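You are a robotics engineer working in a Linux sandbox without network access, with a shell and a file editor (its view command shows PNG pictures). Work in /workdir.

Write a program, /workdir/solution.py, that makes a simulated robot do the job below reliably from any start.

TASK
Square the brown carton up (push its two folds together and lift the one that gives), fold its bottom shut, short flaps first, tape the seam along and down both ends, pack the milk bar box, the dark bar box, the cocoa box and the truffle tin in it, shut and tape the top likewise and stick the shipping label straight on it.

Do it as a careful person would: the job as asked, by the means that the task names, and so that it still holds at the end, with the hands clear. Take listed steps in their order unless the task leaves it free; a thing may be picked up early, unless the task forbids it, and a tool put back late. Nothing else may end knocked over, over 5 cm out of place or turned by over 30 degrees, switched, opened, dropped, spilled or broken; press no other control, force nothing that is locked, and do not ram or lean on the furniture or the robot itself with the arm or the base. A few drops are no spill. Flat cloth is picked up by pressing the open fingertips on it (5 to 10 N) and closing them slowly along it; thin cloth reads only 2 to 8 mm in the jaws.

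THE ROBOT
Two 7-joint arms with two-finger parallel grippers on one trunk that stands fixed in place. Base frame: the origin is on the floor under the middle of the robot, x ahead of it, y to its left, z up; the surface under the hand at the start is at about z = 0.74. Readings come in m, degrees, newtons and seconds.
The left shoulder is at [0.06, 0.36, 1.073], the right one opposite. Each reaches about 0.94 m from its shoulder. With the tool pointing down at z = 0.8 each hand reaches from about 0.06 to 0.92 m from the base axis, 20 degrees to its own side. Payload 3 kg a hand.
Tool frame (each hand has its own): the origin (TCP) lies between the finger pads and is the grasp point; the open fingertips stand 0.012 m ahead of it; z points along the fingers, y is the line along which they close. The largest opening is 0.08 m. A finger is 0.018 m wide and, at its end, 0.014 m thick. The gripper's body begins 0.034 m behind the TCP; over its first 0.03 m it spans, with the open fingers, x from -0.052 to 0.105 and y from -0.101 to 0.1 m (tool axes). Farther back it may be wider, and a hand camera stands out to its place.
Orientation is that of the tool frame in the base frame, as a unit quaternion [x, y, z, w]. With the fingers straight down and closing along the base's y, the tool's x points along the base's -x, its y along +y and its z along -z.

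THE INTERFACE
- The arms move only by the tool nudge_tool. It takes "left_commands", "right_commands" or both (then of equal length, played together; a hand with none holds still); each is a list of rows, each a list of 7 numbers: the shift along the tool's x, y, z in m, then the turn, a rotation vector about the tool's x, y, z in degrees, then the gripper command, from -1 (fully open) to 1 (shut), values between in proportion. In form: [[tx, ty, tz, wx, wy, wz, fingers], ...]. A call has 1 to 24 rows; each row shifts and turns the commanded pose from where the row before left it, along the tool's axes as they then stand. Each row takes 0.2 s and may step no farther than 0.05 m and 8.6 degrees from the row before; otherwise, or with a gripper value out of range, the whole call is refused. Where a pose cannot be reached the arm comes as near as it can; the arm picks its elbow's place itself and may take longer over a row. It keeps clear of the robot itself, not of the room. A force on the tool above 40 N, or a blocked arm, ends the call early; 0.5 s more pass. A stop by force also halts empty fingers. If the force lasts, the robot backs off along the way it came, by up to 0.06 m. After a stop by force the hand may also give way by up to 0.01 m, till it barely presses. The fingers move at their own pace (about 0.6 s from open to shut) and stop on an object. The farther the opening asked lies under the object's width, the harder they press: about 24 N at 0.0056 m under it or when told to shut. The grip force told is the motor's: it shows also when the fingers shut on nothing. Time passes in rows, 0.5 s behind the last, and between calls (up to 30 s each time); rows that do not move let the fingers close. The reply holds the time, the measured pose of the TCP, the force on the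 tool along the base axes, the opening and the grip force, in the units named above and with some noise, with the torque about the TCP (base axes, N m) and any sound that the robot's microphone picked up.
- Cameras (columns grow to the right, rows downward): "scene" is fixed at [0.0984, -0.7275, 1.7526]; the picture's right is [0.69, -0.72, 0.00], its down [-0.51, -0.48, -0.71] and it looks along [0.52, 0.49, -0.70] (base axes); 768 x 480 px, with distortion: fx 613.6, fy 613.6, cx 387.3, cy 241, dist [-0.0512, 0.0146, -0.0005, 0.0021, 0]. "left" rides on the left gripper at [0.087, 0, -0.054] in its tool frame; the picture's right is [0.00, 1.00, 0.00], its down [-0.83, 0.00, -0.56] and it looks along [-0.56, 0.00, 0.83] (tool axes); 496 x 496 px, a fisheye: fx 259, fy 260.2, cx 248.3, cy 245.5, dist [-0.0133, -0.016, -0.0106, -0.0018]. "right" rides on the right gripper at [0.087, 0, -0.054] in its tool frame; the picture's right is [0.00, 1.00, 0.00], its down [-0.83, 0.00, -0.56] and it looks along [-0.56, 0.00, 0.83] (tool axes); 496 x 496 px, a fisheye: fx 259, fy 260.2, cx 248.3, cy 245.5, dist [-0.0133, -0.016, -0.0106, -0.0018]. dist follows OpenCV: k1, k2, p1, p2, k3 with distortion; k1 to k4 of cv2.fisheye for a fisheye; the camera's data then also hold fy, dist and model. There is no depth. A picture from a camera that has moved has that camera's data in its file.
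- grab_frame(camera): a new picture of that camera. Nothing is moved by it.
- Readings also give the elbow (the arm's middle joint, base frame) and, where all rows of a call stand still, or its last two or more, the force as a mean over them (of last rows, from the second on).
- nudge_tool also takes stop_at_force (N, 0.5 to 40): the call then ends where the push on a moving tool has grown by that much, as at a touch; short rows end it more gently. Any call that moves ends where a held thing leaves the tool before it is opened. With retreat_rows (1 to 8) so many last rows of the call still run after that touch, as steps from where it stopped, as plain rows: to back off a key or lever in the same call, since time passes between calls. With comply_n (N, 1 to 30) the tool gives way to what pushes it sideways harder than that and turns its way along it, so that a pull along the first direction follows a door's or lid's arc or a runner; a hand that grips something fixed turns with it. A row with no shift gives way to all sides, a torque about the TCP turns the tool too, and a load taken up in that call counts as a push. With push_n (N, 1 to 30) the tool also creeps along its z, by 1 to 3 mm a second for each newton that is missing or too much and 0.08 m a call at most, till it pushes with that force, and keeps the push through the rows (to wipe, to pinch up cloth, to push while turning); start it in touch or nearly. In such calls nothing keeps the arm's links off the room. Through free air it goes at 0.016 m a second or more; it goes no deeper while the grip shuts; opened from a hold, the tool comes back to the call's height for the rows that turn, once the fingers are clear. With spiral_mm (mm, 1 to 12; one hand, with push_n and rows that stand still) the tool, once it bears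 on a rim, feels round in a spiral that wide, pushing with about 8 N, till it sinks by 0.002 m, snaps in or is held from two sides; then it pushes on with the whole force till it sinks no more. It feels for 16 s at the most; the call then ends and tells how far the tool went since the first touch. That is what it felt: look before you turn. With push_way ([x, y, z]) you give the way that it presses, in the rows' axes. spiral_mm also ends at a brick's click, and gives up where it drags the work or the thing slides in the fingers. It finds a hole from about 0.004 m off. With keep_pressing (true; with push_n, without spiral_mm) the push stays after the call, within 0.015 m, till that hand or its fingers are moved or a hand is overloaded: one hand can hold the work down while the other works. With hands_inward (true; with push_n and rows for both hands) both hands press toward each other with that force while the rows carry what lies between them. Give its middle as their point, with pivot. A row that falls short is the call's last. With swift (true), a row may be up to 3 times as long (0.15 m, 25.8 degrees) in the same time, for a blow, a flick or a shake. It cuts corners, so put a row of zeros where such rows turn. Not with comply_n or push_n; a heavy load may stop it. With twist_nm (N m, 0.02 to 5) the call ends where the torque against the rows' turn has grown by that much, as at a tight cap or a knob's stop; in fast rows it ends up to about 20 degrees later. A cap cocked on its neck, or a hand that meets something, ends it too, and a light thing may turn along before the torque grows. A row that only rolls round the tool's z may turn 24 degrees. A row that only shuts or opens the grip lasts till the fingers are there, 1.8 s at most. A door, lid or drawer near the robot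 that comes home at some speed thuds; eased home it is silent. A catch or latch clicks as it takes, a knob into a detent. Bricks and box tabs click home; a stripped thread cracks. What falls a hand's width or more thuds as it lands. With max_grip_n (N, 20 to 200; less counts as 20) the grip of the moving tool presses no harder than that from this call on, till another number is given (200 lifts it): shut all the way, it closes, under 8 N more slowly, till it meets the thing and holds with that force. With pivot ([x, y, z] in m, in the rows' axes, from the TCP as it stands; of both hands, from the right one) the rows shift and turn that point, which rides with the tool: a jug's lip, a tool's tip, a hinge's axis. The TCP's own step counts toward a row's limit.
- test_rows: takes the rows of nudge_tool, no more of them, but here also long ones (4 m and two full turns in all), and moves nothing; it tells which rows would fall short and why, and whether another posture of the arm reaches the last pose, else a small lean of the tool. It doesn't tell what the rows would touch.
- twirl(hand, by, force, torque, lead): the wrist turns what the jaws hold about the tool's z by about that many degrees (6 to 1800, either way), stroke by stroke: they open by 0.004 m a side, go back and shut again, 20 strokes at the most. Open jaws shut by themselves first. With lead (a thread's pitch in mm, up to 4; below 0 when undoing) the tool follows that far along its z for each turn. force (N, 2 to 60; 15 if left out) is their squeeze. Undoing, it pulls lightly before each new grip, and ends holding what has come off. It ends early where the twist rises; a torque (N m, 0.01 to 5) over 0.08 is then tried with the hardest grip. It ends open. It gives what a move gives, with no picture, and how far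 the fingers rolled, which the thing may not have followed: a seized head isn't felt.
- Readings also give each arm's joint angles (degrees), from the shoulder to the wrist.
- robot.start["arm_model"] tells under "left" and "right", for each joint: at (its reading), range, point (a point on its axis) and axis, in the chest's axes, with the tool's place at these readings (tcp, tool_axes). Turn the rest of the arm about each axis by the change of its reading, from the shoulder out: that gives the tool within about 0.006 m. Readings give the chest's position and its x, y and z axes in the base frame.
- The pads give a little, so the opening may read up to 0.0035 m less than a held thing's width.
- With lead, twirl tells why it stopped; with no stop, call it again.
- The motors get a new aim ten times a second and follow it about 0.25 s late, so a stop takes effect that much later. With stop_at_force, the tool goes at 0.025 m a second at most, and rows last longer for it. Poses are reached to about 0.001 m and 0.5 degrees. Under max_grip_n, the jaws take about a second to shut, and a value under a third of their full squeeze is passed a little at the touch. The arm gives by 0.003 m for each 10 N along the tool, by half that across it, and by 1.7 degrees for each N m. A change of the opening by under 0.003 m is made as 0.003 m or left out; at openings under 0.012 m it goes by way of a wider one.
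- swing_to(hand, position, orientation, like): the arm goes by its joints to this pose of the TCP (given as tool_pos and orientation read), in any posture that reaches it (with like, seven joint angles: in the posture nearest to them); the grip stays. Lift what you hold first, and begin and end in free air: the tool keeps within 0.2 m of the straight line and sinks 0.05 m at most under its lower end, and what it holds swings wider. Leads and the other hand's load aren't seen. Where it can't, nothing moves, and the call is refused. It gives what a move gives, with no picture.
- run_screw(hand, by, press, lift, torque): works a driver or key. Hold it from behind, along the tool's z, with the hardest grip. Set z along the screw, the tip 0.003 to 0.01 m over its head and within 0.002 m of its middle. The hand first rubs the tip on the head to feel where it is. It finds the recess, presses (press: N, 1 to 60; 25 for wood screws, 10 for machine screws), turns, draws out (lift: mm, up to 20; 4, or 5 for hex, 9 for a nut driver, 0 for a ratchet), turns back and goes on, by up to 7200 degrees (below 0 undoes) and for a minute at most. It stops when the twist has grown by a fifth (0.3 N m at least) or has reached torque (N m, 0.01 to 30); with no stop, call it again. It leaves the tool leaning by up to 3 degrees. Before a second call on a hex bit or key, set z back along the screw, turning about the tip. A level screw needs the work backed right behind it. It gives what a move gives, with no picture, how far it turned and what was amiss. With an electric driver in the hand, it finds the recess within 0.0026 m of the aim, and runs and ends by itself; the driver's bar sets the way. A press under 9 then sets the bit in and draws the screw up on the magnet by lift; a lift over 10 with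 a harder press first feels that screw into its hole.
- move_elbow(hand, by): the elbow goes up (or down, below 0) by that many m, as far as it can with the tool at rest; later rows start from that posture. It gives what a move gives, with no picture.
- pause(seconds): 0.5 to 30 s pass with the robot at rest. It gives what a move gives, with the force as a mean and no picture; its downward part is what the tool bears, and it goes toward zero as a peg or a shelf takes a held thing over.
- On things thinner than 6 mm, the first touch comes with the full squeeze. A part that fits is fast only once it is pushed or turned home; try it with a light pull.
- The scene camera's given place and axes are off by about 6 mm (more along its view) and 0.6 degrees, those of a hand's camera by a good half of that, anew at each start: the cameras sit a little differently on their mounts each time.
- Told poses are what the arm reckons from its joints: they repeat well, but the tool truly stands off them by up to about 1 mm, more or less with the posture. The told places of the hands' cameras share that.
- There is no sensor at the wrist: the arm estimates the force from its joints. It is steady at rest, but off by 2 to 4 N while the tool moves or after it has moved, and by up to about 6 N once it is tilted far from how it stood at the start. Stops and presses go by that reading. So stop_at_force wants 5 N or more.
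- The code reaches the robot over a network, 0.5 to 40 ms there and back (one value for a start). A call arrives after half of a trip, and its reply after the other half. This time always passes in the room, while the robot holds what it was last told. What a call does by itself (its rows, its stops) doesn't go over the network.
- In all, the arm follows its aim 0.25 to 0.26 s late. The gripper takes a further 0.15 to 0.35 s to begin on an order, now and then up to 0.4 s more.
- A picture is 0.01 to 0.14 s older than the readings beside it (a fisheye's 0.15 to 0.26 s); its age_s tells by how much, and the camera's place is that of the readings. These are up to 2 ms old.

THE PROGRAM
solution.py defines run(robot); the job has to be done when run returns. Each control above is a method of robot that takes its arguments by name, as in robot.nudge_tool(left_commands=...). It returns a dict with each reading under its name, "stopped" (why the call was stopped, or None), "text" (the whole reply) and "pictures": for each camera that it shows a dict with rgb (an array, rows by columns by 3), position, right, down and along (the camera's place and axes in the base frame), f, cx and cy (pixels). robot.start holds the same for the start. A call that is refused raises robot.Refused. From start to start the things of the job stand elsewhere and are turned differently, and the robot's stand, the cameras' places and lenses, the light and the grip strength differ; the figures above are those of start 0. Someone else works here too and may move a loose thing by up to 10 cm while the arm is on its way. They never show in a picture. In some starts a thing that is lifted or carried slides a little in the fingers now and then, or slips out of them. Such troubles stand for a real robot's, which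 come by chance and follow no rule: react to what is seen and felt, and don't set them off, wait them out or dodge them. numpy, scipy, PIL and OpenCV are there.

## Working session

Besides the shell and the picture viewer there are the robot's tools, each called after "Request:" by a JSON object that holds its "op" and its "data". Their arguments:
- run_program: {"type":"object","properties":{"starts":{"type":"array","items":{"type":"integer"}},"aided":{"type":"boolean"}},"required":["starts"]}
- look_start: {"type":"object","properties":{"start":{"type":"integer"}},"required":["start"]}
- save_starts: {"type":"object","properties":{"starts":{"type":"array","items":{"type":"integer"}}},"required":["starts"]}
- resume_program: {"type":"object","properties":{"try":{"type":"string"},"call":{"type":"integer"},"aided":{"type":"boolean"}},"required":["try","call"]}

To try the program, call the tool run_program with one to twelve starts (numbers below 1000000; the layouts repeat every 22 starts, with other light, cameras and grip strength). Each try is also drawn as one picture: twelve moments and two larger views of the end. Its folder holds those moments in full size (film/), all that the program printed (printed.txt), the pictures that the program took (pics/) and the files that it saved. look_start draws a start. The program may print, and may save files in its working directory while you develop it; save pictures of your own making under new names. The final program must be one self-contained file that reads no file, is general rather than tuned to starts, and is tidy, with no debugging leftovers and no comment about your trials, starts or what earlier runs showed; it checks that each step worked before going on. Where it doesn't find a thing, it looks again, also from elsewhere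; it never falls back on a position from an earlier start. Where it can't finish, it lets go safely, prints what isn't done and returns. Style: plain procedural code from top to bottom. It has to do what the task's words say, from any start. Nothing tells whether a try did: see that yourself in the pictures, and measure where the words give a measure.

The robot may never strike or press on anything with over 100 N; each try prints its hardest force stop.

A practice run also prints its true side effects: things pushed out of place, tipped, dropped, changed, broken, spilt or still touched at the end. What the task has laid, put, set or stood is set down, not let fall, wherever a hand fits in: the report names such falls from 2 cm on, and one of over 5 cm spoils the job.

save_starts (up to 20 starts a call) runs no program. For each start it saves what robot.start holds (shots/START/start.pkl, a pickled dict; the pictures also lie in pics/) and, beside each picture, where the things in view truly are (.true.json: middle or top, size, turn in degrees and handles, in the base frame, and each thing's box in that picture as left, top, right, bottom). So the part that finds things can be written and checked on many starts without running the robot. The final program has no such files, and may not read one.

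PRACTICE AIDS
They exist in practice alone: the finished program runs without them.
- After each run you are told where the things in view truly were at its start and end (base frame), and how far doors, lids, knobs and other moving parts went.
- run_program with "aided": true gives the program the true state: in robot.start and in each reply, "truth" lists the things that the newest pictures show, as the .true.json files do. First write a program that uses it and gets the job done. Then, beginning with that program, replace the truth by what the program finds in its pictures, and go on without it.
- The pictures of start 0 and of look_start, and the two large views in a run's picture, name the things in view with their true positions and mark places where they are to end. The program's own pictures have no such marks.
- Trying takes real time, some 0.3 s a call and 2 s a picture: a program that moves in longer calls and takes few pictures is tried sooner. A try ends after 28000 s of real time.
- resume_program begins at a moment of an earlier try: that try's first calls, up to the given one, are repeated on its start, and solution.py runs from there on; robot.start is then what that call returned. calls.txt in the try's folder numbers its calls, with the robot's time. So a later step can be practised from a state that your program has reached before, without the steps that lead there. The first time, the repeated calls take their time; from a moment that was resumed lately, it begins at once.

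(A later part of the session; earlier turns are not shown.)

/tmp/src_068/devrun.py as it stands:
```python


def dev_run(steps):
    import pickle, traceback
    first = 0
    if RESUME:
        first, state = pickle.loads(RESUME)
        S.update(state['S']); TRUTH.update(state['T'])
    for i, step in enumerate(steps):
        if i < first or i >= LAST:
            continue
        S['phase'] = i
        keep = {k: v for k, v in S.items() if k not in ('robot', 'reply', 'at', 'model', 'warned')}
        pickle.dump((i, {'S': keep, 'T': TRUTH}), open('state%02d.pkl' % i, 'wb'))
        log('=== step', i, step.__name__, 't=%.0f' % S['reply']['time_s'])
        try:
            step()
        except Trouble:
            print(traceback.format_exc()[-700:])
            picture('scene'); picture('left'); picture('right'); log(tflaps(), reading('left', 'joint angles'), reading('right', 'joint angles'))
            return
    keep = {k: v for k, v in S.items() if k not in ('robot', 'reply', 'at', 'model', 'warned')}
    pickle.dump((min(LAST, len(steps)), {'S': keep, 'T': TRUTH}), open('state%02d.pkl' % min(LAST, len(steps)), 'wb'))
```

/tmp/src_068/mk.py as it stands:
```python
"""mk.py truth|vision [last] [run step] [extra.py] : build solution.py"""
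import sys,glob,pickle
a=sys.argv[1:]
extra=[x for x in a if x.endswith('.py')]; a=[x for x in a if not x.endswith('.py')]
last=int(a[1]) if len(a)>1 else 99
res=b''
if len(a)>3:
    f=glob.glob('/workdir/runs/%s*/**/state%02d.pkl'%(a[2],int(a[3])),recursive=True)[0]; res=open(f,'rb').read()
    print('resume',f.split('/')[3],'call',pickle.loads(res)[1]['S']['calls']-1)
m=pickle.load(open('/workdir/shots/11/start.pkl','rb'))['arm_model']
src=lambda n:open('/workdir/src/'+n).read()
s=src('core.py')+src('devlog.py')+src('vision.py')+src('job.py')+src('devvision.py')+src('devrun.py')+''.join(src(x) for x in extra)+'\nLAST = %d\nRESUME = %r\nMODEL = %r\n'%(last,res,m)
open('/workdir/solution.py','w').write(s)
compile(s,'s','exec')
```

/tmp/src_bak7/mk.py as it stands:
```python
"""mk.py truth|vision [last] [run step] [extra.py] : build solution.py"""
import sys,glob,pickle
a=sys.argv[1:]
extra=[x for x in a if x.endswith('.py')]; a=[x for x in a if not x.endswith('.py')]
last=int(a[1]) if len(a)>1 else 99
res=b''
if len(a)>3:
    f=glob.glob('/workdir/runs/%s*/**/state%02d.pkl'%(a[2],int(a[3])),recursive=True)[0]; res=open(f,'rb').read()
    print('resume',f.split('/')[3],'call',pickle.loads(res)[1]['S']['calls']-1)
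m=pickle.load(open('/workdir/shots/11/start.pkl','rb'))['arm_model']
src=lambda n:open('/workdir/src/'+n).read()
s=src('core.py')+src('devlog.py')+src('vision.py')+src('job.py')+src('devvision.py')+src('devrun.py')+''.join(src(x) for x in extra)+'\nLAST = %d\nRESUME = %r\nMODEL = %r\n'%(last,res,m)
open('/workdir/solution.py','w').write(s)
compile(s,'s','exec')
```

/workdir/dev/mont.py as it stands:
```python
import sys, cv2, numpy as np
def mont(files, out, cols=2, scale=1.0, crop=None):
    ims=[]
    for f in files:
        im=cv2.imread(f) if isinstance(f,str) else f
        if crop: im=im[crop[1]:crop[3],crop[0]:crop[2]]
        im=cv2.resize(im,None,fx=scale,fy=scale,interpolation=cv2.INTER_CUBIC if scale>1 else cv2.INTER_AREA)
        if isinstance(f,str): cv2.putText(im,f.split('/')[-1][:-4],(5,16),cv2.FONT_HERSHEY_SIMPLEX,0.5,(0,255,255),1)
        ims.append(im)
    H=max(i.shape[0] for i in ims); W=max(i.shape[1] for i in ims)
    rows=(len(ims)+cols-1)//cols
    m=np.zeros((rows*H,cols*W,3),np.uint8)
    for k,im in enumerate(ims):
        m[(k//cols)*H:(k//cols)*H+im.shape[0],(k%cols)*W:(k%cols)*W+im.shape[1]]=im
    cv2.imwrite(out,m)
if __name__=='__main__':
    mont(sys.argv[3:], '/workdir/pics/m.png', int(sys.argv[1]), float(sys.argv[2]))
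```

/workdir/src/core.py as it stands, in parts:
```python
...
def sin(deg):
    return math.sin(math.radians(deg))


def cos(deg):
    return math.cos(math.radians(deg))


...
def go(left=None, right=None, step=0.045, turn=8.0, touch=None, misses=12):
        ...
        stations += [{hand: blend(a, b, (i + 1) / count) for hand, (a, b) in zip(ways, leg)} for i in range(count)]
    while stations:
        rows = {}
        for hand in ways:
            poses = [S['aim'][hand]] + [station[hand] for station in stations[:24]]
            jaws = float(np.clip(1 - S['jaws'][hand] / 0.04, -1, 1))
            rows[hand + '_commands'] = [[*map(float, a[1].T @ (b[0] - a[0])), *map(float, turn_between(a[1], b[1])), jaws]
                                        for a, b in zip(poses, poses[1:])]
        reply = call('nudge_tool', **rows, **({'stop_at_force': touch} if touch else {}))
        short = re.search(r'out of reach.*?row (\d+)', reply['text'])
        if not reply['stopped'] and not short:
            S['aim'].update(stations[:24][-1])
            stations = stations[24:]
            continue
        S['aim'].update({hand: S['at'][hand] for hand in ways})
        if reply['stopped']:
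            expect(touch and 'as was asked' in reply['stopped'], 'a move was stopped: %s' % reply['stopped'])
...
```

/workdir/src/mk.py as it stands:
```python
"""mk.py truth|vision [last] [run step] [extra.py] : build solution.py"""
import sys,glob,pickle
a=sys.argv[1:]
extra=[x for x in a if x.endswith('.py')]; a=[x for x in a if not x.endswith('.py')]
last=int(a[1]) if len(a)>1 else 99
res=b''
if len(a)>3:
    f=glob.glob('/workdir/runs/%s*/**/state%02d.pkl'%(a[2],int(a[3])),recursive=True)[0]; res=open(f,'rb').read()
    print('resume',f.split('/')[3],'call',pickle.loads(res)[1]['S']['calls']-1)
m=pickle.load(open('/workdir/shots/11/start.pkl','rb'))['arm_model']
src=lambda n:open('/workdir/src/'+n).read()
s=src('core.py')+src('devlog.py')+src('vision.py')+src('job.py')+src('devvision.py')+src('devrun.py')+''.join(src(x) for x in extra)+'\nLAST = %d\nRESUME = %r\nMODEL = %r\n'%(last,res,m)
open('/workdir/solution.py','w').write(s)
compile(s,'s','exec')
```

View /workdir/pics/m.png

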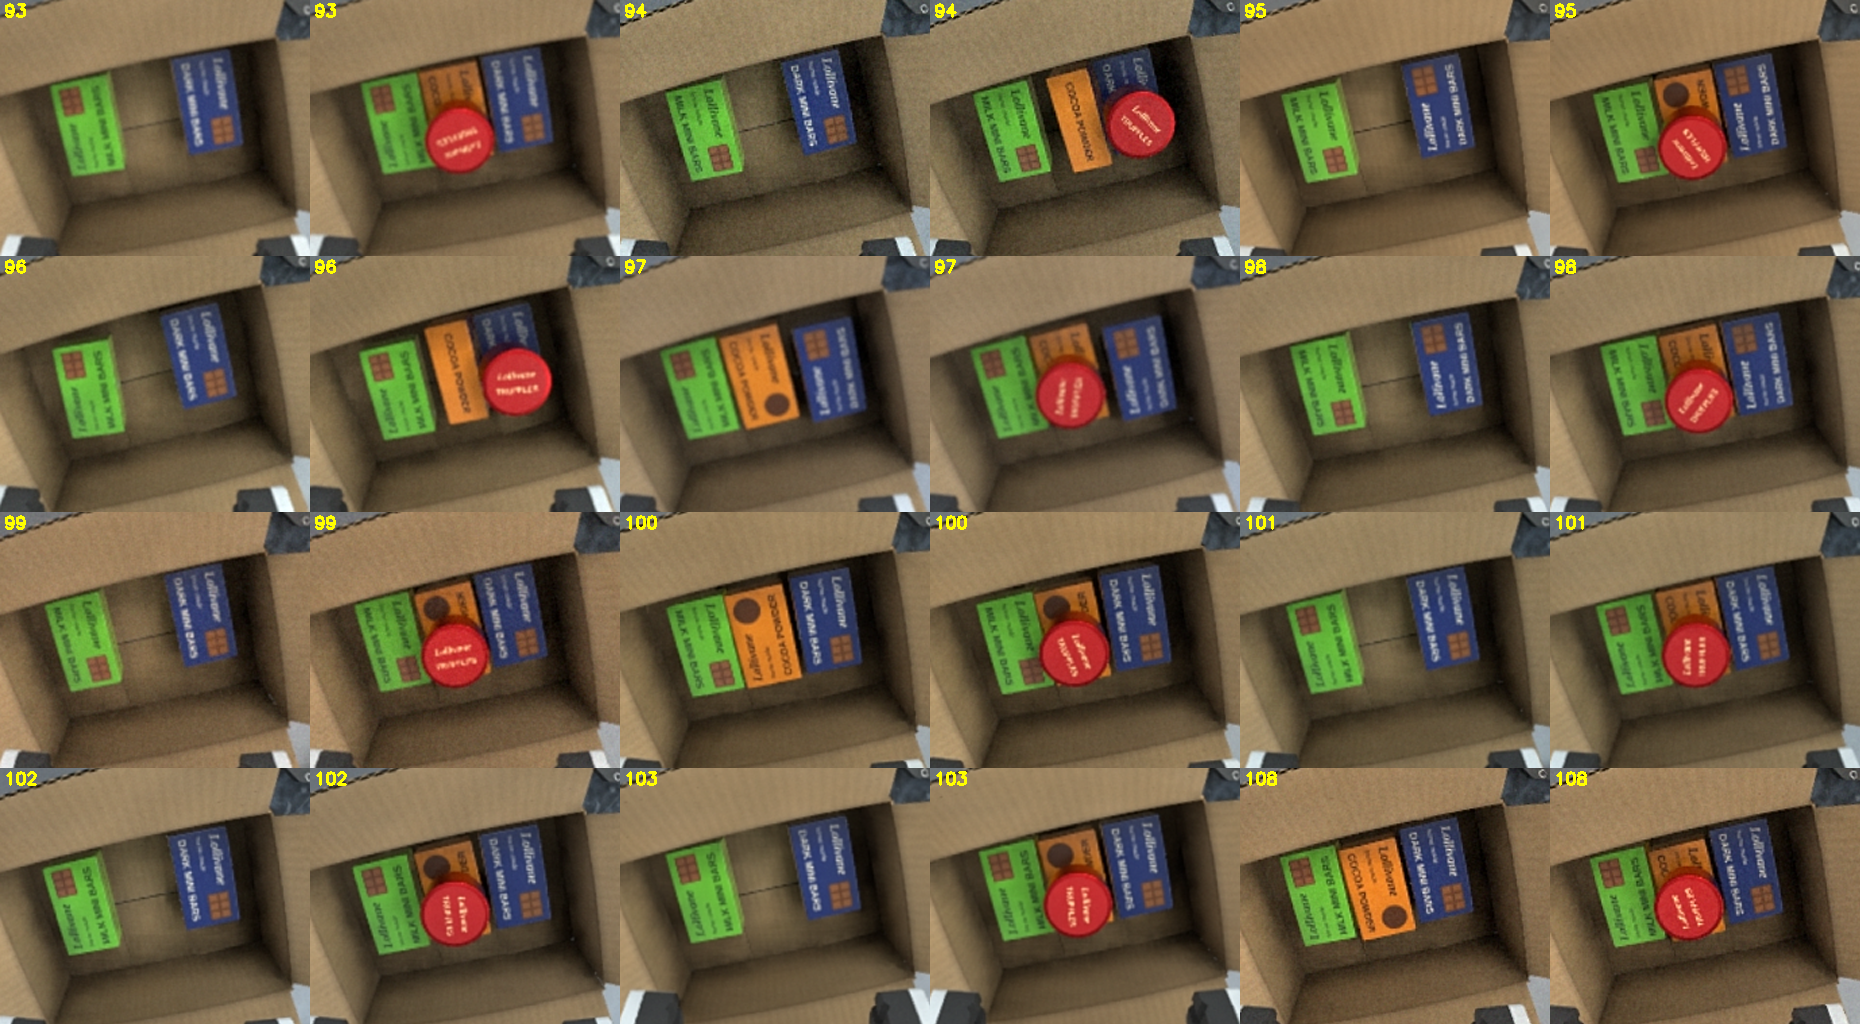

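```bash
cd /workdir; grep -h "placed" runs/099_*/printed.txt | awk '{print}' | cut -c1-170 | sort -k3,4 | head -60; cat src/devrun.py; python3 src/mk.py vision 13
```

```text
def dev_step(i, job):
    import pickle
    if RESUME and i == 0:
        S['first'], state = pickle.loads(RESUME)
        first = S['first']; S.update(state['S']); S['gun'] = S['gun'] and (S['gun'][0], {1: 0, -1: 180}.get(S['gun'][1], S['gun'][1])); TRUTH.update(state['T']); S['first'] = first
    if i < S.get('first', 0) or i > LAST:
        return False
    S['phase'] = i
    keep = {k: v for k, v in S.items() if k not in ('robot', 'reply', 'at', 'model', 'warned')}
    pickle.dump((i, {'S': keep, 'T': dict(TRUTH)}), open('state%02d.pkl' % i, 'wb'))
    log('=== step', i, job[i][0] if i < len(job) else 'end', 't=%.0f' % S['reply']['time_s'])
    return i < LAST


def dev_trouble():
    import traceback
    log('TROUBLE', ' < '.join('%s:%d' % (f.name, f.lineno) for f in traceback.extract_tb(__import__('sys').exc_info()[2])[::-1]), __import__('sys').exc_info()[1])
    log(dev('left'), reading('left', 'joint angles').astype(int), dev('right'), reading('right', 'joint angles').astype(int))
    if TRUTH:
        call('grab_frame', camera='scene')
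        log(tflaps(), {n[:5]: (t['centre'], t.get('yaw'), t.get('tilt')) for n, t in TRUTH.items() if n in GOODS + ('red tape gun', 'brown carton')})


def gun_off():
    if TRUTH:
        picture('right')
        t = TRUTH['red tape gun']; p, R = on(S['at']['right'], (-GUN_GRASP[1].T @ GUN_GRASP[0], GUN_GRASP[1].T))
        log('gun off', (R.T @ (t['centre'] - p) * 1e3).round(1), (R.T @ (t['handles'][0] - p) * 1e3 + (94, 16, 0)).round(1), 'g%.1f' % (reading('right', 'finger_gap') * 1e3))


def held_off(name):
    if TRUTH:
        g = grasp_on(name, *PACKING[name][:3]); p, R = on(S['at']['left'], (g[1].T @ (S['halves'][name][2] * Z - g[0]), g[1].T))
        log('held off', (R.T @ (TRUTH[name]['centre'] - p) * 1e3).round(1), 'tilt %.0f true %.0f' % (math.degrees(math.acos(R[2, 2])), TRUTH[name]['tilt']))


def hang_off():
    if TRUTH:
        call('grab_frame', camera='scene'); t = TRUTH['red tape gun']
        d = unit(vec(*t['centre']) - t['handles'][0])
        log('hang', S['at']['right'][0], 'dir', d, 'tilt', t['tilt'], 'yaw', t['yaw'], 'handle-tcp %.1f' % (1e3 * np.linalg.norm(t['handles'][0] - S['at']['right'][0])), 'age %.0f' % (S['reply']['time_s'] - t['t']), dev('right'))
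```

Request:
{"op": "run_program", "data": {"starts": [94,96,97,108], "aided": true}}

```text
start 94: the program ran to its end; ended at 827 s after 514 calls; force stops 0; side effects: none; picture: runs/107_start94/film.png
truly, at the start (base frame, m): brown carton middle [0.726, -0.138, 0.742], turned -97.0 degrees; milk bar box middle [0.606, 0.102, 0.758], turned 65.0 degrees; brown carton inside top [0.682, -0.133, 0.818], turned -97.0 degrees; dark bar box middle [0.747, 0.096, 0.758], turned -97.0 degrees; cocoa box middle [0.744, 0.204, 0.758], turned 2.0 degrees; truffle tin middle [0.602, 0.218, 0.758], turned -46.0 degrees; shipping label middle [0.888, 0.114, 0.815], turned -103.0 degrees; brown carton back bottom flap middle [0.62, -0.277, 0.751], turned to 0.0 degrees (shut 90.0, open 0.0); brown carton right bottom flap middle [0.62, -0.312, 0.744], turned to -0.0 degrees (shut 90.0, open 0.0); brown carton back wall middle [0.709, -0.287, 0.751], turned to 178.0 degrees (shut 90.0, open 0.0); brown carton right wall middle [0.704, -0.322, 0.744], turned to 2.0 degrees (shut 90.0, open 0.0); brown carton front bottom flap middle [0.638, -0.128, 0.742], turned to 0.0 degrees (shut 90.0, open 0.0); brown carton left bottom flap middle [0.646, -0.094, 0.748], turned to 0.0 degrees (shut 90.0, open 0.0); brown carton back top flap middle [0.797, -0.298, 0.751], turned to 0.0 degrees (shut 90.0, open 0.0); brown carton left wall middle [0.73, -0.103, 0.748], turned to 2.0 degrees (shut 90.0, open 0.0); red tape gun middle [0.76, -0.475, 0.769], turned 3.0 degrees
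truly, at the end (base frame, m): brown carton middle [0.598, -0.231, 0.792], turned 143.0 degrees; milk bar box middle [0.673, -0.218, 0.765], turned 52.0 degrees; brown carton inside top [0.644, -0.17, 0.748], turned 143.0 degrees; dark bar box middle [0.583, -0.15, 0.765], turned 53.0 degrees; cocoa box middle [0.63, -0.18, 0.761], turned -128.0 degrees; truffle tin middle [0.641, -0.172, 0.8], turned -133.0 degrees; shipping label middle [0.888, 0.114, 0.815], turned -103.0 degrees; brown carton right top flap middle [0.53, -0.086, 0.867], turned to -44.0 degrees (shut 90.0, open 0.0); brown carton front top flap middle [0.584, -0.25, 0.873], turned to -39.1 degrees (shut 90.0, open 0.0); brown carton back top flap middle [0.696, -0.089, 0.876], turned to -29.2 degrees (shut 90.0, open 0.0); brown carton right wall middle [0.552, -0.1, 0.792], turned to 87.4 degrees (shut 90.0, open 0.0); brown carton left top flap middle [0.753, -0.249, 0.867], turned to -43.4 degrees (shut 90.0, open 0.0); brown carton back wall middle [0.685, -0.104, 0.792], turned to 92.6 degrees (shut 90.0, open 0.0); brown carton right bottom flap middle [0.584, -0.122, 0.745], turned to 89.7 degrees (shut 90.0, open 0.0); brown carton left wall middle [0.731, -0.235, 0.792], turned to 87.4 degrees (shut 90.0, open 0.0); brown carton back bottom flap middle [0.662, -0.135, 0.742], turned to 90.0 degrees (shut 90.0, open 0.0)
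truly, parts that move: brown carton back bottom flap turns from 90 (shut) to 0 (open) degrees: 0 at the start, -62.1 to 90.3 on the way, 90 at the end; brown carton right bottom flap turns from 90 (shut) to 0 (open) degrees: -0 at the start, -0 to 130.8 on the way, 89.7 at the end; brown carton back wall turns from 90 (shut) to 0 (open) degrees: 178 at the start, 45 to 178 on the way, 92.6 at the end; brown carton right wall turns from 90 (shut) to 0 (open) degrees: 2 at the start, 2 to 135 on the way, 87.4 at the end; brown carton front bottom flap turns from 90 (shut) to 0 (open) degrees: 0 at the start, -61.6 to 90.3 on the way, 90 at the end; brown carton left bottom flap turns from 90 (shut) to 0 (open) degrees: 0 at the start, -0.7 to 124.5 on the way, 89.7 at the end; brown carton back top flap turns from 90 (shut) to 0 (open) degrees: 0 at the start, -61.6 to 4 on the way, -29.2 at the end; brown carton left wall turns from 90 (shut) to 0 (open) degrees: 2 at the start, 2 to 135 on the way, 87.4 at the end
pack: a move was stopped: stopped in row 18 (left hand): the held thing left the tool; the commanded pose is now the measured one
The carton is packed, taped and labelled.

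start 96: the program ran to its end; ended at 813 s after 483 calls; force stops 0; side effects: none; picture: runs/107_start96/film.png
truly, at the start (base frame, m): brown carton middle [0.664, -0.25, 0.742], turned -61.0 degrees; milk bar box middle [0.599, 0.072, 0.758], turned -100.0 degrees; brown carton inside top [0.625, -0.271, 0.818], turned -61.0 degrees; dark bar box middle [0.808, 0.117, 0.758], turned 159.0 degrees; cocoa box middle [0.691, 0.033, 0.758], turned -112.0 degrees; truffle tin middle [0.793, -0.021, 0.758], turned -18.0 degrees; shipping label middle [0.91, -0.05, 0.815], turned -101.0 degrees; brown carton left bottom flap middle [0.572, -0.26, 0.748], turned to 0.0 degrees (shut 90.0, open 0.0); brown carton front bottom flap middle [0.586, -0.293, 0.742], turned to 0.0 degrees (shut 90.0, open 0.0); brown carton left wall middle [0.647, -0.219, 0.748], turned to 2.0 degrees (shut 90.0, open 0.0); brown carton back bottom flap middle [0.659, -0.424, 0.751], turned to 0.0 degrees (shut 90.0, open 0.0); brown carton left top flap middle [0.721, -0.178, 0.748], turned to 0.0 degrees (shut 90.0, open 0.0); brown carton front top flap middle [0.741, -0.206, 0.742], turned to 0.0 degrees (shut 90.0, open 0.0); brown carton back wall middle [0.737, -0.381, 0.751], turned to 178.0 degrees (shut 90.0, open 0.0); brown carton back top flap middle [0.814, -0.337, 0.751], turned to 0.0 degrees (shut 90.0, open 0.0)
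truly, at the end (base frame, m): brown carton middle [0.597, -0.232, 0.792], turned 143.0 degrees; milk bar box middle [0.675, -0.217, 0.765], turned -129.0 degrees; brown carton inside top [0.644, -0.171, 0.748], turned 143.0 degrees; dark bar box middle [0.585, -0.147, 0.765], turned 53.0 degrees; cocoa box middle [0.631, -0.181, 0.762], turned -127.0 degrees; truffle tin middle [0.639, -0.175, 0.798], turned 135.0 degrees; shipping label middle [0.91, -0.05, 0.815], turned -101.0 degrees; brown carton right top flap middle [0.53, -0.086, 0.867], turned to -44.1 degrees (shut 90.0, open 0.0); brown carton front top flap middle [0.582, -0.251, 0.873], turned to -38.7 degrees (shut 90.0, open 0.0); brown carton back top flap middle [0.696, -0.092, 0.877], turned to -28.8 degrees (shut 90.0, open 0.0); brown carton right wall middle [0.552, -0.101, 0.792], turned to 87.4 degrees (shut 90.0, open 0.0); brown carton left top flap middle [0.752, -0.252, 0.867], turned to -43.6 degrees (shut 90.0, open 0.0); brown carton back wall middle [0.685, -0.106, 0.792], turned to 92.6 degrees (shut 90.0, open 0.0); brown carton right bottom flap middle [0.583, -0.123, 0.745], turned to 89.7 degrees (shut 90.0, open 0.0); brown carton left wall middle [0.73, -0.237, 0.792], turned to 87.4 degrees (shut 90.0, open 0.0); brown carton front bottom flap middle [0.62, -0.202, 0.742], turned to 90.0 degrees (shut 90.0, open 0.0)
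truly, parts that move: brown carton left bottom flap turns from 90 (shut) to 0 (open) degrees: 0 at the start, 0 to 123.8 on the way, 89.7 at the end; brown carton front bottom flap turns from 90 (shut) to 0 (open) degrees: 0 at the start, -61.4 to 90.3 on the way, 90 at the end; brown carton left wall turns from 90 (shut) to 0 (open) degrees: 2 at the start, 2 to 134.4 on the way, 87.4 at the end; brown carton back bottom flap turns from 90 (shut) to 0 (open) degrees: 0 at the start, -61.8 to 90.3 on the way, 90 at the end; brown carton left top flap turns from 90 (shut) to 0 (open) degrees: 0 at the start, -88 to 0 on the way, -43.6 at the end; brown carton front top flap turns from 90 (shut) to 0 (open) degrees: 0 at the start, -79 to 3.1 on the way, -38.7 at the end; brown carton back wall turns from 90 (shut) to 0 (open) degrees: 178 at the start, 45.6 to 178 on the way, 92.6 at the end; brown carton back top flap turns from 90 (shut) to 0 (open) degrees: 0 at the start, -61 to 5 on the way, -28.8 at the end
pack: a move was stopped: stopped in row 4 (left hand): the held thing left the tool; the commanded pose is now the measured one
The carton is packed, taped and labelled.

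start 97: the program ran to its end; ended at 746 s after 464 calls; force stops 0; side effects: none; picture: runs/107_start97/film.png
truly, at the start (base frame, m): brown carton middle [0.709, -0.14, 0.742], turned -67.0 degrees; milk bar box middle [0.669, 0.102, 0.758], turned -146.0 degrees; brown carton inside top [0.668, -0.158, 0.818], turned -67.0 degrees; dark bar box middle [0.808, 0.071, 0.758], turned 86.0 degrees; cocoa box middle [0.743, 0.303, 0.758], turned 69.0 degrees; truffle tin middle [0.748, 0.207, 0.758], turned 90.0 degrees; shipping label middle [0.925, 0.176, 0.815], turned -101.0 degrees; brown carton left bottom flap middle [0.618, -0.141, 0.748], turned to 0.0 degrees (shut 90.0, open 0.0); brown carton front bottom flap middle [0.628, -0.175, 0.742], turned to 0.0 degrees (shut 90.0, open 0.0); brown carton left wall middle [0.696, -0.108, 0.748], turned to 2.0 degrees (shut 90.0, open 0.0); brown carton back bottom flap middle [0.685, -0.313, 0.751], turned to 0.0 degrees (shut 90.0, open 0.0); label feeder middle [0.95, 0.171, 0.777], turned -101.0 degrees; brown carton left top flap middle [0.774, -0.075, 0.748], turned to 0.0 degrees (shut 90.0, open 0.0); brown carton right bottom flap middle [0.703, -0.344, 0.744], turned to -0.0 degrees (shut 90.0, open 0.0); brown carton back wall middle [0.767, -0.279, 0.751], turned to 178.0 degrees (shut 90.0, open 0.0); brown carton front top flap middle [0.791, -0.106, 0.742], turned to 0.0 degrees (shut 90.0, open 0.0)
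truly, at the end (base frame, m): brown carton middle [0.6, -0.231, 0.792], turned 143.0 degrees; milk bar box middle [0.68, -0.218, 0.765], turned -127.0 degrees; brown carton inside top [0.645, -0.17, 0.748], turned 143.0 degrees; dark bar box middle [0.589, -0.148, 0.765], turned 55.0 degrees; cocoa box middle [0.635, -0.18, 0.762], turned 54.0 degrees; truffle tin middle [0.64, -0.175, 0.798], turned -155.0 degrees; shipping label middle [0.925, 0.176, 0.815], turned -101.0 degrees; brown carton right top flap middle [0.532, -0.087, 0.866], turned to -44.2 degrees (shut 90.0, open 0.0); brown carton front top flap middle [0.585, -0.251, 0.873], turned to -39.0 degrees (shut 90.0, open 0.0); brown carton back top flap middle [0.699, -0.091, 0.877], turned to -28.7 degrees (shut 90.0, open 0.0); brown carton right wall middle [0.554, -0.102, 0.792], turned to 88.4 degrees (shut 90.0, open 0.0); brown carton left top flap middle [0.756, -0.25, 0.867], turned to -43.7 degrees (shut 90.0, open 0.0); brown carton back wall middle [0.688, -0.106, 0.792], turned to 91.6 degrees (shut 90.0, open 0.0); brown carton right bottom flap middle [0.585, -0.124, 0.745], turned to 89.7 degrees (shut 90.0, open 0.0); brown carton front bottom flap middle [0.623, -0.201, 0.742], turned to 90.0 degrees (shut 90.0, open 0.0); brown carton left wall middle [0.734, -0.235, 0.792], turned to 88.4 degrees (shut 90.0, open 0.0)
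truly, parts that move: brown carton left bottom flap turns from 90 (shut) to 0 (open) degrees: 0 at the start, 0 to 122.8 on the way, 89.7 at the end; brown carton front bottom flap turns from 90 (shut) to 0 (open) degrees: 0 at the start, -61.7 to 90.3 on the way, 90 at the end; brown carton left wall turns from 90 (shut) to 0 (open) degrees: 2 at the start, 2 to 134.3 on the way, 88.4 at the end; brown carton back bottom flap turns from 90 (shut) to 0 (open) degrees: 0 at the start, -61.5 to 90.3 on the way, 90 at the end; brown carton left top flap turns from 90 (shut) to 0 (open) degrees: 0 at the start, -88.4 to 0 on the way, -43.7 at the end; brown carton right bottom flap turns from 90 (shut) to 0 (open) degrees: -0 at the start, -0 to 129.9 on the way, 89.7 at the end; brown carton back wall turns from 90 (shut) to 0 (open) degrees: 178 at the start, 45.7 to 178 on the way, 91.6 at the end; brown carton front top flap turns from 90 (shut) to 0 (open) degrees: 0 at the start, -79.5 to 3.2 on the way, -39 at the end
The carton is packed, taped and labelled.

start 108: the program ran to its end; ended at 791 s after 479 calls; force stops 0; side effects: none; picture: runs/107_start108/film.png
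truly, at the start (base frame, m): brown carton middle [0.702, -0.209, 0.742], turned -99.0 degrees; milk bar box middle [0.655, 0.274, 0.758], turned -174.0 degrees; brown carton inside top [0.658, -0.202, 0.818], turned -99.0 degrees; dark bar box middle [0.67, 0.136, 0.758], turned 54.0 degrees; cocoa box middle [0.809, 0.252, 0.758], turned 133.0 degrees; truffle tin middle [0.666, 0.011, 0.758], turned 23.0 degrees; shipping label middle [0.77, 0.013, 0.815], turned -87.0 degrees; brown carton left bottom flap middle [0.623, -0.161, 0.748], turned to 0.0 degrees (shut 90.0, open 0.0); brown carton front bottom flap middle [0.614, -0.195, 0.742], turned to 0.0 degrees (shut 90.0, open 0.0); brown carton left wall middle [0.707, -0.175, 0.748], turned to 2.0 degrees (shut 90.0, open 0.0); brown carton back bottom flap middle [0.59, -0.343, 0.751], turned to 0.0 degrees (shut 90.0, open 0.0); brown carton back wall middle [0.677, -0.357, 0.751], turned to 178.0 degrees (shut 90.0, open 0.0); brown carton left top flap middle [0.791, -0.188, 0.748], turned to 0.0 degrees (shut 90.0, open 0.0); brown carton right bottom flap middle [0.588, -0.378, 0.744], turned to -0.0 degrees (shut 90.0, open 0.0); brown carton front top flap middle [0.789, -0.224, 0.742], turned to 0.0 degrees (shut 90.0, open 0.0); brown carton right wall middle [0.672, -0.392, 0.744], turned to 2.0 degrees (shut 90.0, open 0.0)
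truly, at the end (base frame, m): brown carton middle [0.598, -0.232, 0.792], turned 143.0 degrees; milk bar box middle [0.674, -0.216, 0.765], turned -128.0 degrees; brown carton inside top [0.644, -0.171, 0.748], turned 143.0 degrees; dark bar box middle [0.58, -0.148, 0.765], turned 54.0 degrees; cocoa box middle [0.633, -0.18, 0.761], turned 54.0 degrees; truffle tin middle [0.637, -0.176, 0.798], turned 176.0 degrees; shipping label middle [0.77, 0.013, 0.815], turned -87.0 degrees; brown carton right top flap middle [0.53, -0.087, 0.867], turned to -44.0 degrees (shut 90.0, open 0.0); brown carton front top flap middle [0.583, -0.251, 0.873], turned to -38.9 degrees (shut 90.0, open 0.0); brown carton back top flap middle [0.696, -0.091, 0.876], turned to -28.9 degrees (shut 90.0, open 0.0); brown carton right wall middle [0.552, -0.102, 0.792], turned to 87.8 degrees (shut 90.0, open 0.0); brown carton left top flap middle [0.753, -0.251, 0.866], turned to -44.4 degrees (shut 90.0, open 0.0); brown carton back wall middle [0.685, -0.106, 0.792], turned to 92.2 degrees (shut 90.0, open 0.0); brown carton right bottom flap middle [0.583, -0.124, 0.745], turned to 89.7 degrees (shut 90.0, open 0.0); brown carton left wall middle [0.731, -0.236, 0.792], turned to 87.8 degrees (shut 90.0, open 0.0); brown carton front bottom flap middle [0.62, -0.202, 0.742], turned to 90.0 degrees (shut 90.0, open 0.0)
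truly, parts that move: brown carton left bottom flap turns from 90 (shut) to 0 (open) degrees: 0 at the start, 0 to 123.1 on the way, 89.7 at the end; brown carton front bottom flap turns from 90 (shut) to 0 (open) degrees: 0 at the start, -61.7 to 90.3 on the way, 90 at the end; brown carton left wall turns from 90 (shut) to 0 (open) degrees: 2 at the start, 2 to 134.7 on the way, 87.8 at the end; brown carton back bottom flap turns from 90 (shut) to 0 (open) degrees: 0 at the start, -61.9 to 90.3 on the way, 90 at the end; brown carton back wall turns from 90 (shut) to 0 (open) degrees: 178 at the start, 45.3 to 178 on the way, 92.2 at the end; brown carton left top flap turns from 90 (shut) to 0 (open) degrees: 0 at the start, -89.6 to 0 on the way, -44.4 at the end; brown carton right bottom flap turns from 90 (shut) to 0 (open) degrees: -0 at the start, -0 to 130.3 on the way, 89.7 at the end; brown carton front top flap turns from 90 (shut) to 0 (open) degrees: 0 at the start, -79.3 to 3.7 on the way, -38.9 at the end
The carton is packed, taped and labelled.
```

```bash
cd /workdir; find runs/107_start94 -maxdepth 2 | grep -v "pics/\|film/"; cat dev/lg.sh; cat src/devlog.py; grep -h "placed\|inside\|held off" $(find runs/107_* -name "log*.txt") | cut -c1-190
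```

```text
runs/107_start94
runs/107_start94/log.txt
runs/107_start94/state01.pkl
runs/107_start94/film
runs/107_start94/state03.pkl
runs/107_start94/calls.txt
runs/107_start94/state09.pkl
runs/107_start94/state10.pkl
runs/107_start94/solution.py
runs/107_start94/state00.pkl
runs/107_start94/rec.pkl
runs/107_start94/state06.pkl
runs/107_start94/state02.pkl
runs/107_start94/state13.pkl
runs/107_start94/printed.txt
runs/107_start94/state04.pkl
runs/107_start94/state07.pkl
runs/107_start94/state12.pkl
runs/107_start94/pics
runs/107_start94/state11.pkl
runs/107_start94/film.png
runs/107_start94/state08.pkl
runs/107_start94/state05.pkl
#!/bin/bash
# lg.sh run_start a b
echo "--- $1"; awk -v a=$2 -v b=$3 '{n=substr($1,2)+0; if(n>=a&&n<=b) print}' /workdir/runs/$1/log.txt | grep -v "MOVED brown\|>> stopped" | sed "s/{'.*//; s/expect:23 < go:184 < //; s/a move was stopped.*: the/: the/" | cut -c1-${4:-200}

np.set_printoptions(precision=3, suppress=True, linewidth=170)


class Truth(dict):
    def __missing__(self, key):
        return dict(centre=[0, 0, 0], yaw=0, tilt=0, foot_top_z=0, now=0)


TRUTH = Truth()


def log_reply(r):
    for t in r.get('truth', []) or []:
        old = TRUTH.get(t['name'])
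        if old and t['name'] in GOODS + ('red tape gun', 'brown carton', 'label feeder') and not S['loads'] and np.linalg.norm(vec(*t['centre']) - old['centre']) > 0.012 and abs(t['centre'][2] - old['centre'][2]) < 0.003:
            log('MOVED', t['name'], old['centre'], old.get('yaw'), t['centre'], t.get('yaw'))
        TRUTH[t['name']] = dict(t, t=S['reply']['time_s'])
    S['calls'] = S.get('calls', 0) + 1
    for l in r['text'].split('\n'):
        if 'out of reach' in l or l.startswith('stopped') or ('heard' in l and 'rip' not in l):
            if 'as was asked' not in l: log('>>', l[:170])
    for h in HANDS:
        if h + '_joint angles' in r and 'model' in S:
            q = np.array(r[h + '_joint angles']); rg = S['model'][h]['range']
            m = np.minimum(q - rg[:, 0], rg[:, 1] - q)
            key = (h, int(np.argmin(m)), S.get('phase'))
            if m.min() < 6 and key not in S.setdefault('warned', set()):
                S['warned'].add(key); log('LIMIT', h, np.round(q).astype(int).tolist())


def log(*a):
    with open('log.txt', 'a') as fh:
        print('#%d' % (S['calls'] - 1), *a, file=fh)


def tflaps():
    t = S['reply']['time_s']
    sh = lambda n: ''.join('K' if w == 'back' else w[0].upper() for w in n.split()[2:4])
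    return ' '.join('%s=%.0f' % (sh(n), v['now']) for n, v in sorted(TRUTH.items()) if 'now' in v and t - v['t'] < 3 and 'KW' != sh(n) != 'RW')


def dev(h, R=np.eye(3)):
    p, Q = S['aim'][h]
    return 'dp%s dr%s F%s g%.1f/%.0f' % (np.round(R.T @ (S['at'][h][0] - p) * 1000, 1), np.round(R.T @ Q @ turn_between(Q, S['at'][h][1]), 1), np.round(R.T @ reading(h, 'force')).astype(int), reading(h, 'finger_gap') * 1e3, reading(h, 'finger_force'))
#376 placed milk bar box 0 -0.8 dp[-2.2  1.  -0. ] dr[-0.2  0.  -0.5] F[0 0 1] g51.8/36 [0.671, -0.217, 0.781] 22
#376 held off [-0.4  0.1  0. ] tilt 22 true 22
#381 inside milk bar box ['0.165', '0.000', '0.031', '0.000'] [0.674, -0.216, 0.765] 0
#406 placed dark bar box 0 0.6 dp[-2.  -1.   1.4] dr[ 0.3  0.1 -0.3] F[ 1 -1  2] g51.8/36 [0.583, -0.152, 0.782] 23
#406 held off [-1.3  0.1 -0.5] tilt 22 true 23
#411 inside dark bar box ['0.165', '0.098', '0.026', '0.000'] [0.58, -0.148, 0.765] 0
#436 placed cocoa box 0 0.3 dp[0.9 0.3 1.3] dr[0.2 0.1 0.1] F[2 0 0] g50.7/36 [0.631, -0.183, 0.778] 24
#436 held off [-0.7  0.2 -1. ] tilt 24 true 24
#441 inside cocoa box ['0.151', '0.110', '0.195', '0.002'] [0.633, -0.18, 0.762] 0
#466 placed truffle tin 0 0.3 dp[ 1.5 -0.3  1.6] dr[-0.4 -0.2  0.1] F[1 1 0] g56.2/36 [0.637, -0.176, 0.799] 1
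#466 held off [ 1.  -0.1  0.3] tilt 0 true 1
#471 inside truffle tin ['0.144', '0.102', '0.099', '0.113'] [0.637, -0.176, 0.798] 0
#374 placed milk bar box 0 0.3 dp[-0.9 -1.3  1.2] dr[-0.4  0.  -0.2] F[0 0 2] g51.7/43 [0.671, -0.218, 0.781] 22
#374 held off [ 2.  -1.2 -0.3] tilt 22 true 22
#379 inside milk bar box ['0.171', '0.000', '0.004', '0.000'] [0.673, -0.218, 0.765] 0
#405 placed dark bar box 0 0.8 dp[1.6 0.7 1.7] dr[-0.1  0.   0.1] F[ 3 -1  2] g51.8/43 [0.584, -0.152, 0.781] 22
#405 held off [ 4.3 -0.1 -0.7] tilt 22 true 22
#410 inside dark bar box ['0.171', '0.096', '0.013', '0.000'] [0.583, -0.15, 0.765] 0
#438 placed cocoa box 0 0.8 dp[0.3 0.2 1.8] dr[-0.2  0.1 -0.1] F[1 1 3] g50.9/42 [0.628, -0.183, 0.778] 24
#438 held off [ 3.  -0.9 -0. ] tilt 24 true 24
#443 inside cocoa box ['0.159', '0.102', '0.170', '0.001'] [0.63, -0.18, 0.762] 0
#477 inside truffle tin ['0.159', '0.100', '0.172', '0.000'] [0.647, 0.174, 0.758] 0
#501 placed truffle tin 0 12.5 dp[0.  0.1 0. ] dr[-0.1 -0.1  0. ] F[0 0 2] g57.4/42 [0.641, -0.171, 0.804] 14
#501 held off [-2.8  1.3 -6.6] tilt 0 true 14
#506 inside truffle tin ['0.146', '0.100', '0.083', '0.116'] [0.641, -0.172, 0.8] 4
#343 placed milk bar box 0 -0.4 dp[-0.4  0.9  0.5] dr[-0.1 -0.4 -0.3] F[-2 -1  4] g51.8/29 [0.673, -0.218, 0.781] 23
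#343 held off [-0.4  0.4 -0.6] tilt 23 true 23
#348 inside milk bar box ['0.174', '0.000', '0.016', '0.000'] [0.675, -0.217, 0.765] 0
#375 placed dark bar box 0 -0.0 dp[0.1 0.2 0.9] dr[0.  0.3 0.2] F[-1 -2  1] g51.8/31 [0.585, -0.151, 0.782] 22
#375 held off [-1.   0.1  0. ] tilt 22 true 22
#380 inside dark bar box ['0.171', '0.091', '0.022', '0.000'] [0.585, -0.147, 0.765] 0
#415 inside cocoa box ['0.174', '0.092', '0.019', '0.000'] [0.667, 0.05, 0.758] 0
#439 placed cocoa box 0 0.2 dp[-0.   0.5  1. ] dr[-0.  -0.   0.3] F[-1  0  3] g51.0/30 [0.629, -0.184, 0.778] 24
#439 held off [ 0.5 -0.  -0.2] tilt 24 true 24
#444 inside cocoa box ['0.161', '0.094', '0.187', '0.000'] [0.631, -0.181, 0.762] 0
#470 placed truffle tin 0 -0.4 dp[2.1 0.3 0.5] dr[ 0.2 -0.1  0.3] F[-2 -2  2] g55.9/30 [0.639, -0.175, 0.798] 0
#470 held off [-0.5  0.4  0.4] tilt 0 true 0
#475 inside truffle tin ['0.149', '0.088', '0.091', '0.110'] [0.639, -0.175, 0.798] 0
#359 placed milk bar box 0 -0.0 dp[ 0.4 -1.   1. ] dr[-0.4 -0.2  0.2] F[ 3  2 -1] g51.8/38 [0.677, -0.218, 0.781] 22
#359 held off [-0.7 -0.9 -0.8] tilt 22 true 22
#364 inside milk bar box ['0.169', '0.000', '0.003', '0.000'] [0.68, -0.218, 0.765] 0
#391 placed dark bar box 0 -0.6 dp[0.3 0.5 0.1] dr[0.4 0.4 0.4] F[4 2 3] g51.8/38 [0.589, -0.15, 0.782] 22
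#391 held off [-2.6  0.1  0.5] tilt 23 true 22
#396 inside dark bar box ['0.168', '0.104', '0.007', '0.000'] [0.589, -0.148, 0.765] 0
#421 placed cocoa box 0 -0.9 dp[-1.   0.1  0. ] dr[-0.1  0.1 -0.2] F[2 2 0] g50.8/38 [0.633, -0.183, 0.778] 24
#421 held off [-1.6  0.3 -0.1] tilt 24 true 24
#426 inside cocoa box ['0.166', '0.113', '0.192', '0.000'] [0.635, -0.18, 0.762] 0
#451 placed truffle tin 0 -0.5 dp[1.5 0.5 0.5] dr[ 0.1 -0.   0.3] F[4 2 0] g56.0/38 [0.64, -0.175, 0.798] 0
#451 held off [ 1.1 -0.4  0.4] tilt 0 true 0
#456 inside truffle tin ['0.156', '0.106', '0.084', '0.109'] [0.64, -0.175, 0.798] 0
```

```bash
cd /workdir; python3 - <<'EOF'
import glob,re,numpy as np
gaps=[];highs=[]
for f in sorted(glob.glob('runs/09[5-9]_*/log.txt')+glob.glob('runs/10*_*/log.txt')):
    t=open(f).read(); P={}
    for n in ('milk bar box','dark bar box'):
        m=re.findall(r"inside %s \[.*?\] \[(.*?)\] (\d+)"%n,t)
        if m: P[n]=np.array(eval(m[-1][0])),int(m[-1][1])
    c=re.findall(r"placed cocoa box 0 (\S+)",t)
    if len(P)==2:
        u=np.array([np.cos(np.radians(-37)),np.sin(np.radians(-37)),0])
        g=(P['milk bar box'][0]-P['dark bar box'][0])@u*1e3-52
        gaps.append(round(g)); highs.append(c)
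        if g<58 or (c and float(c[-1])>5): print(f,round(g),c,P)
print(sorted(gaps))
EOF
grep -h "TROUBLE" runs/09[5-9]_*/log.txt runs/10*_*/log.txt | grep -c "open_flat"; grep "TROUBLE" runs/09[8-9]_*/log.txt runs/10*_*/log.txt | grep "open_flat\|slide_flat\|stand_up" | cut -c1-260; grep -h "felt" runs/107_*/log.txt
```

```text
runs/098_start68/log.txt 62 ['6.8'] {'milk bar box': (array([ 0.674, -0.217,  0.773]), 90), 'dark bar box': (array([ 0.587, -0.143,  0.765]), 0)}
[60, 60, 60, 60, 60, 60, 61, 61, 61, 61, 61, 61, 61, 62, 62, 62, 62, 62, 62, 63, 63, 63, 63, 63, 64, 64, 64, 65, 67]
6
runs/099_start78/log.txt:#98 TROUBLE expect:23 < go:188 < go_both:202 < open_flat:919 < erect:984 < attempt:1922 a move was stopped: stopped in row 5 (right hand): the force on the tool passed its limit at 40 N (the readings are from after the stop); the comma
runs/099_start90/log.txt:#129 TROUBLE expect:23 < go:188 < go_both:202 < open_flat:926 < erect:984 < attempt:1922 a move was stopped: stopped in row 8 (left hand): the force on the tool passed its limit at 40 N (the readings are from after the stop); the comma
runs/103_start4/log.txt:#103 TROUBLE expect:23 < go:188 < go_both:202 < open_flat:939 < erect:997 < attempt:1972 a move was stopped: stopped in row 16 (left hand): the force on the tool passed its limit at 42 N (the readings are from after the stop); the comma
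runs/103_start4/log.txt:#132 TROUBLE expect:23 < go:191 < go:193 < go_both:202 < open_flat:940 < erect:997 < attempt:1972 a pose is out of reach
runs/103_start7/log.txt:#108 TROUBLE expect:23 < go:191 < go_both:202 < open_flat:940 < erect:997 < attempt:1972 a pose is out of reach
runs/103_start7/log.txt:#124 TROUBLE expect:23 < route:221 < travel:229 < stand_up:969 < erect:995 < attempt:1972 the right arm cannot reach a pose
runs/103_start7/log.txt:#136 TROUBLE expect:23 < route:221 < travel:229 < stand_up:969 < erect:995 < attempt:1972 the right arm cannot reach a pose
runs/103_start7/log.txt:#148 TROUBLE expect:23 < route:221 < travel:229 < stand_up:969 < erect:995 < attempt:1972 the right arm cannot reach a pose
runs/103_start7/log.txt:#160 TROUBLE expect:23 < route:221 < travel:229 < stand_up:969 < erect:995 < attempt:1972 the right arm cannot reach a pose
runs/103_start7/log.txt:#172 TROUBLE expect:23 < route:221 < travel:229 < stand_up:969 < erect:995 < attempt:1972 the right arm cannot reach a pose
runs/103_start7/log.txt:#184 TROUBLE expect:23 < route:221 < travel:229 < stand_up:969 < erect:995 < attempt:1972 the right arm cannot reach a pose
runs/103_start7/log.txt:#196 TROUBLE expect:23 < route:221 < travel:229 < stand_up:969 < erect:995 < attempt:1972 the right arm cannot reach a pose
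runs/104_start7/log.txt:#107 TROUBLE go_both:2120 < open_flat:940 < erect:997 < attempt:1974 broken off on purpose
#116 felt [0.6 0.6] dp[1.4 0.4 2.6] dr[0.  0.  0.2] F[-1  2  6] g79.9/0 dp[0.7 0.  2.6] dr[-0.2 -0.   0.1] F[0 1 4] g79.9/0
#114 felt [1.1 0.2] dp[ 0.8 -0.1  3.1] dr[-0.1 -0.1  0.2] F[ 1 -1  6] g79.4/0 dp[ 0.1 -0.9  2.2] dr[-0.3 -0.   0.1] F[-2  2  7] g79.8/1
#98 felt [0.2 0.1] dp[ 0.6 -0.2  2.2] dr[0.  0.  0.4] F[0 1 4] g80.0/0 dp[0.4 0.3 2.1] dr[-0.2 -0.  -0.1] F[ 2 -1  4] g79.9/0
#114 felt [0.3 0.7] dp[-0.2 -0.1  2.3] dr[-0.1 -0.2 -0. ] F[0 0 6] g79.4/0 dp[-0.3  0.   2.7] dr[0. 0. 0.] F[0 0 4] g80.1/0
```

```bash
cd /workdir/runs/106_start96/pics; python3 - <<'EOF'
import sys; sys.path.insert(0,'/workdir/dev')
from mont import mont
mont(['389_left.png','395_left.png','399_left.png','403_left.png','407_left.png','420_left.png','424_left.png','428_left.png','447_left.png','453_left.png','468_left.png','499_left.png'],'/workdir/pics/m.png',4,1.2,(60,60,440,420))
EOF
sed -n 340,400p ../calls.txt | tr '\n' ';' | sed 's/nudge_tool/n/g; s/grab_frame/G/g; s/ s / /g'; cat ../printed.txt
```

```text
340 604.3 n;341 605.4 pause;342 605.4 G;343 606.5 pause;344 606.5 G;345 607.7 n;346 609.8 n;347 610.9 pause;348 610.9 G;349 614.0 n;350 615.9 n;351 617.0 pause;352 617.0 G;353 618.5 n;354 621.6 n;355 622.6 pause;356 622.7 G;357 626.4 n;358 628.4 n;359 629.4 pause;360 629.4 G;361 631.6 n;362 633.4 n;363 634.7 n;364 637.1 n;365 639.8 n;366 641.6 n;367 643.2 n;368 644.3 n;369 646.3 n;370 649.4 n;371 650.4 pause;372 650.5 G;373 651.3 n;374 652.1 n;375 653.1 pause;376 653.2 G;377 656.2 n;378 658.2 n;379 659.2 pause;380 659.3 G;381 661.5 n;382 663.7 n;383 665.2 n;384 667.0 n;385 669.1 n;386 670.9 n;387 674.1 n;388 675.8 n;389 677.9 n;390 679.4 n;391 680.4 pause;392 680.5 G;393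 681.2 n;394 683.6 n;395 686.6 n;396 687.6 n;397 688.6 pause;398 688.6 G;399 689.7 pause;400 689.8 G;tape_seam: a move was stopped: stopped in row 7 (right hand): the held thing left the tool; the commanded pose is now the measured one
tape_seam: a move was stopped: stopped in row 15 (right hand): the held thing left the tool; the commanded pose is now the measured one
tape_seam: a move was stopped: stopped in row 17 (right hand): the held thing left the tool; the commanded pose is now the measured one
tape_seam: a move was stopped: stopped in row 9 (right hand): the held thing left the tool; the commanded pose is now the measured one
The carton is packed, taped and labelled.
```

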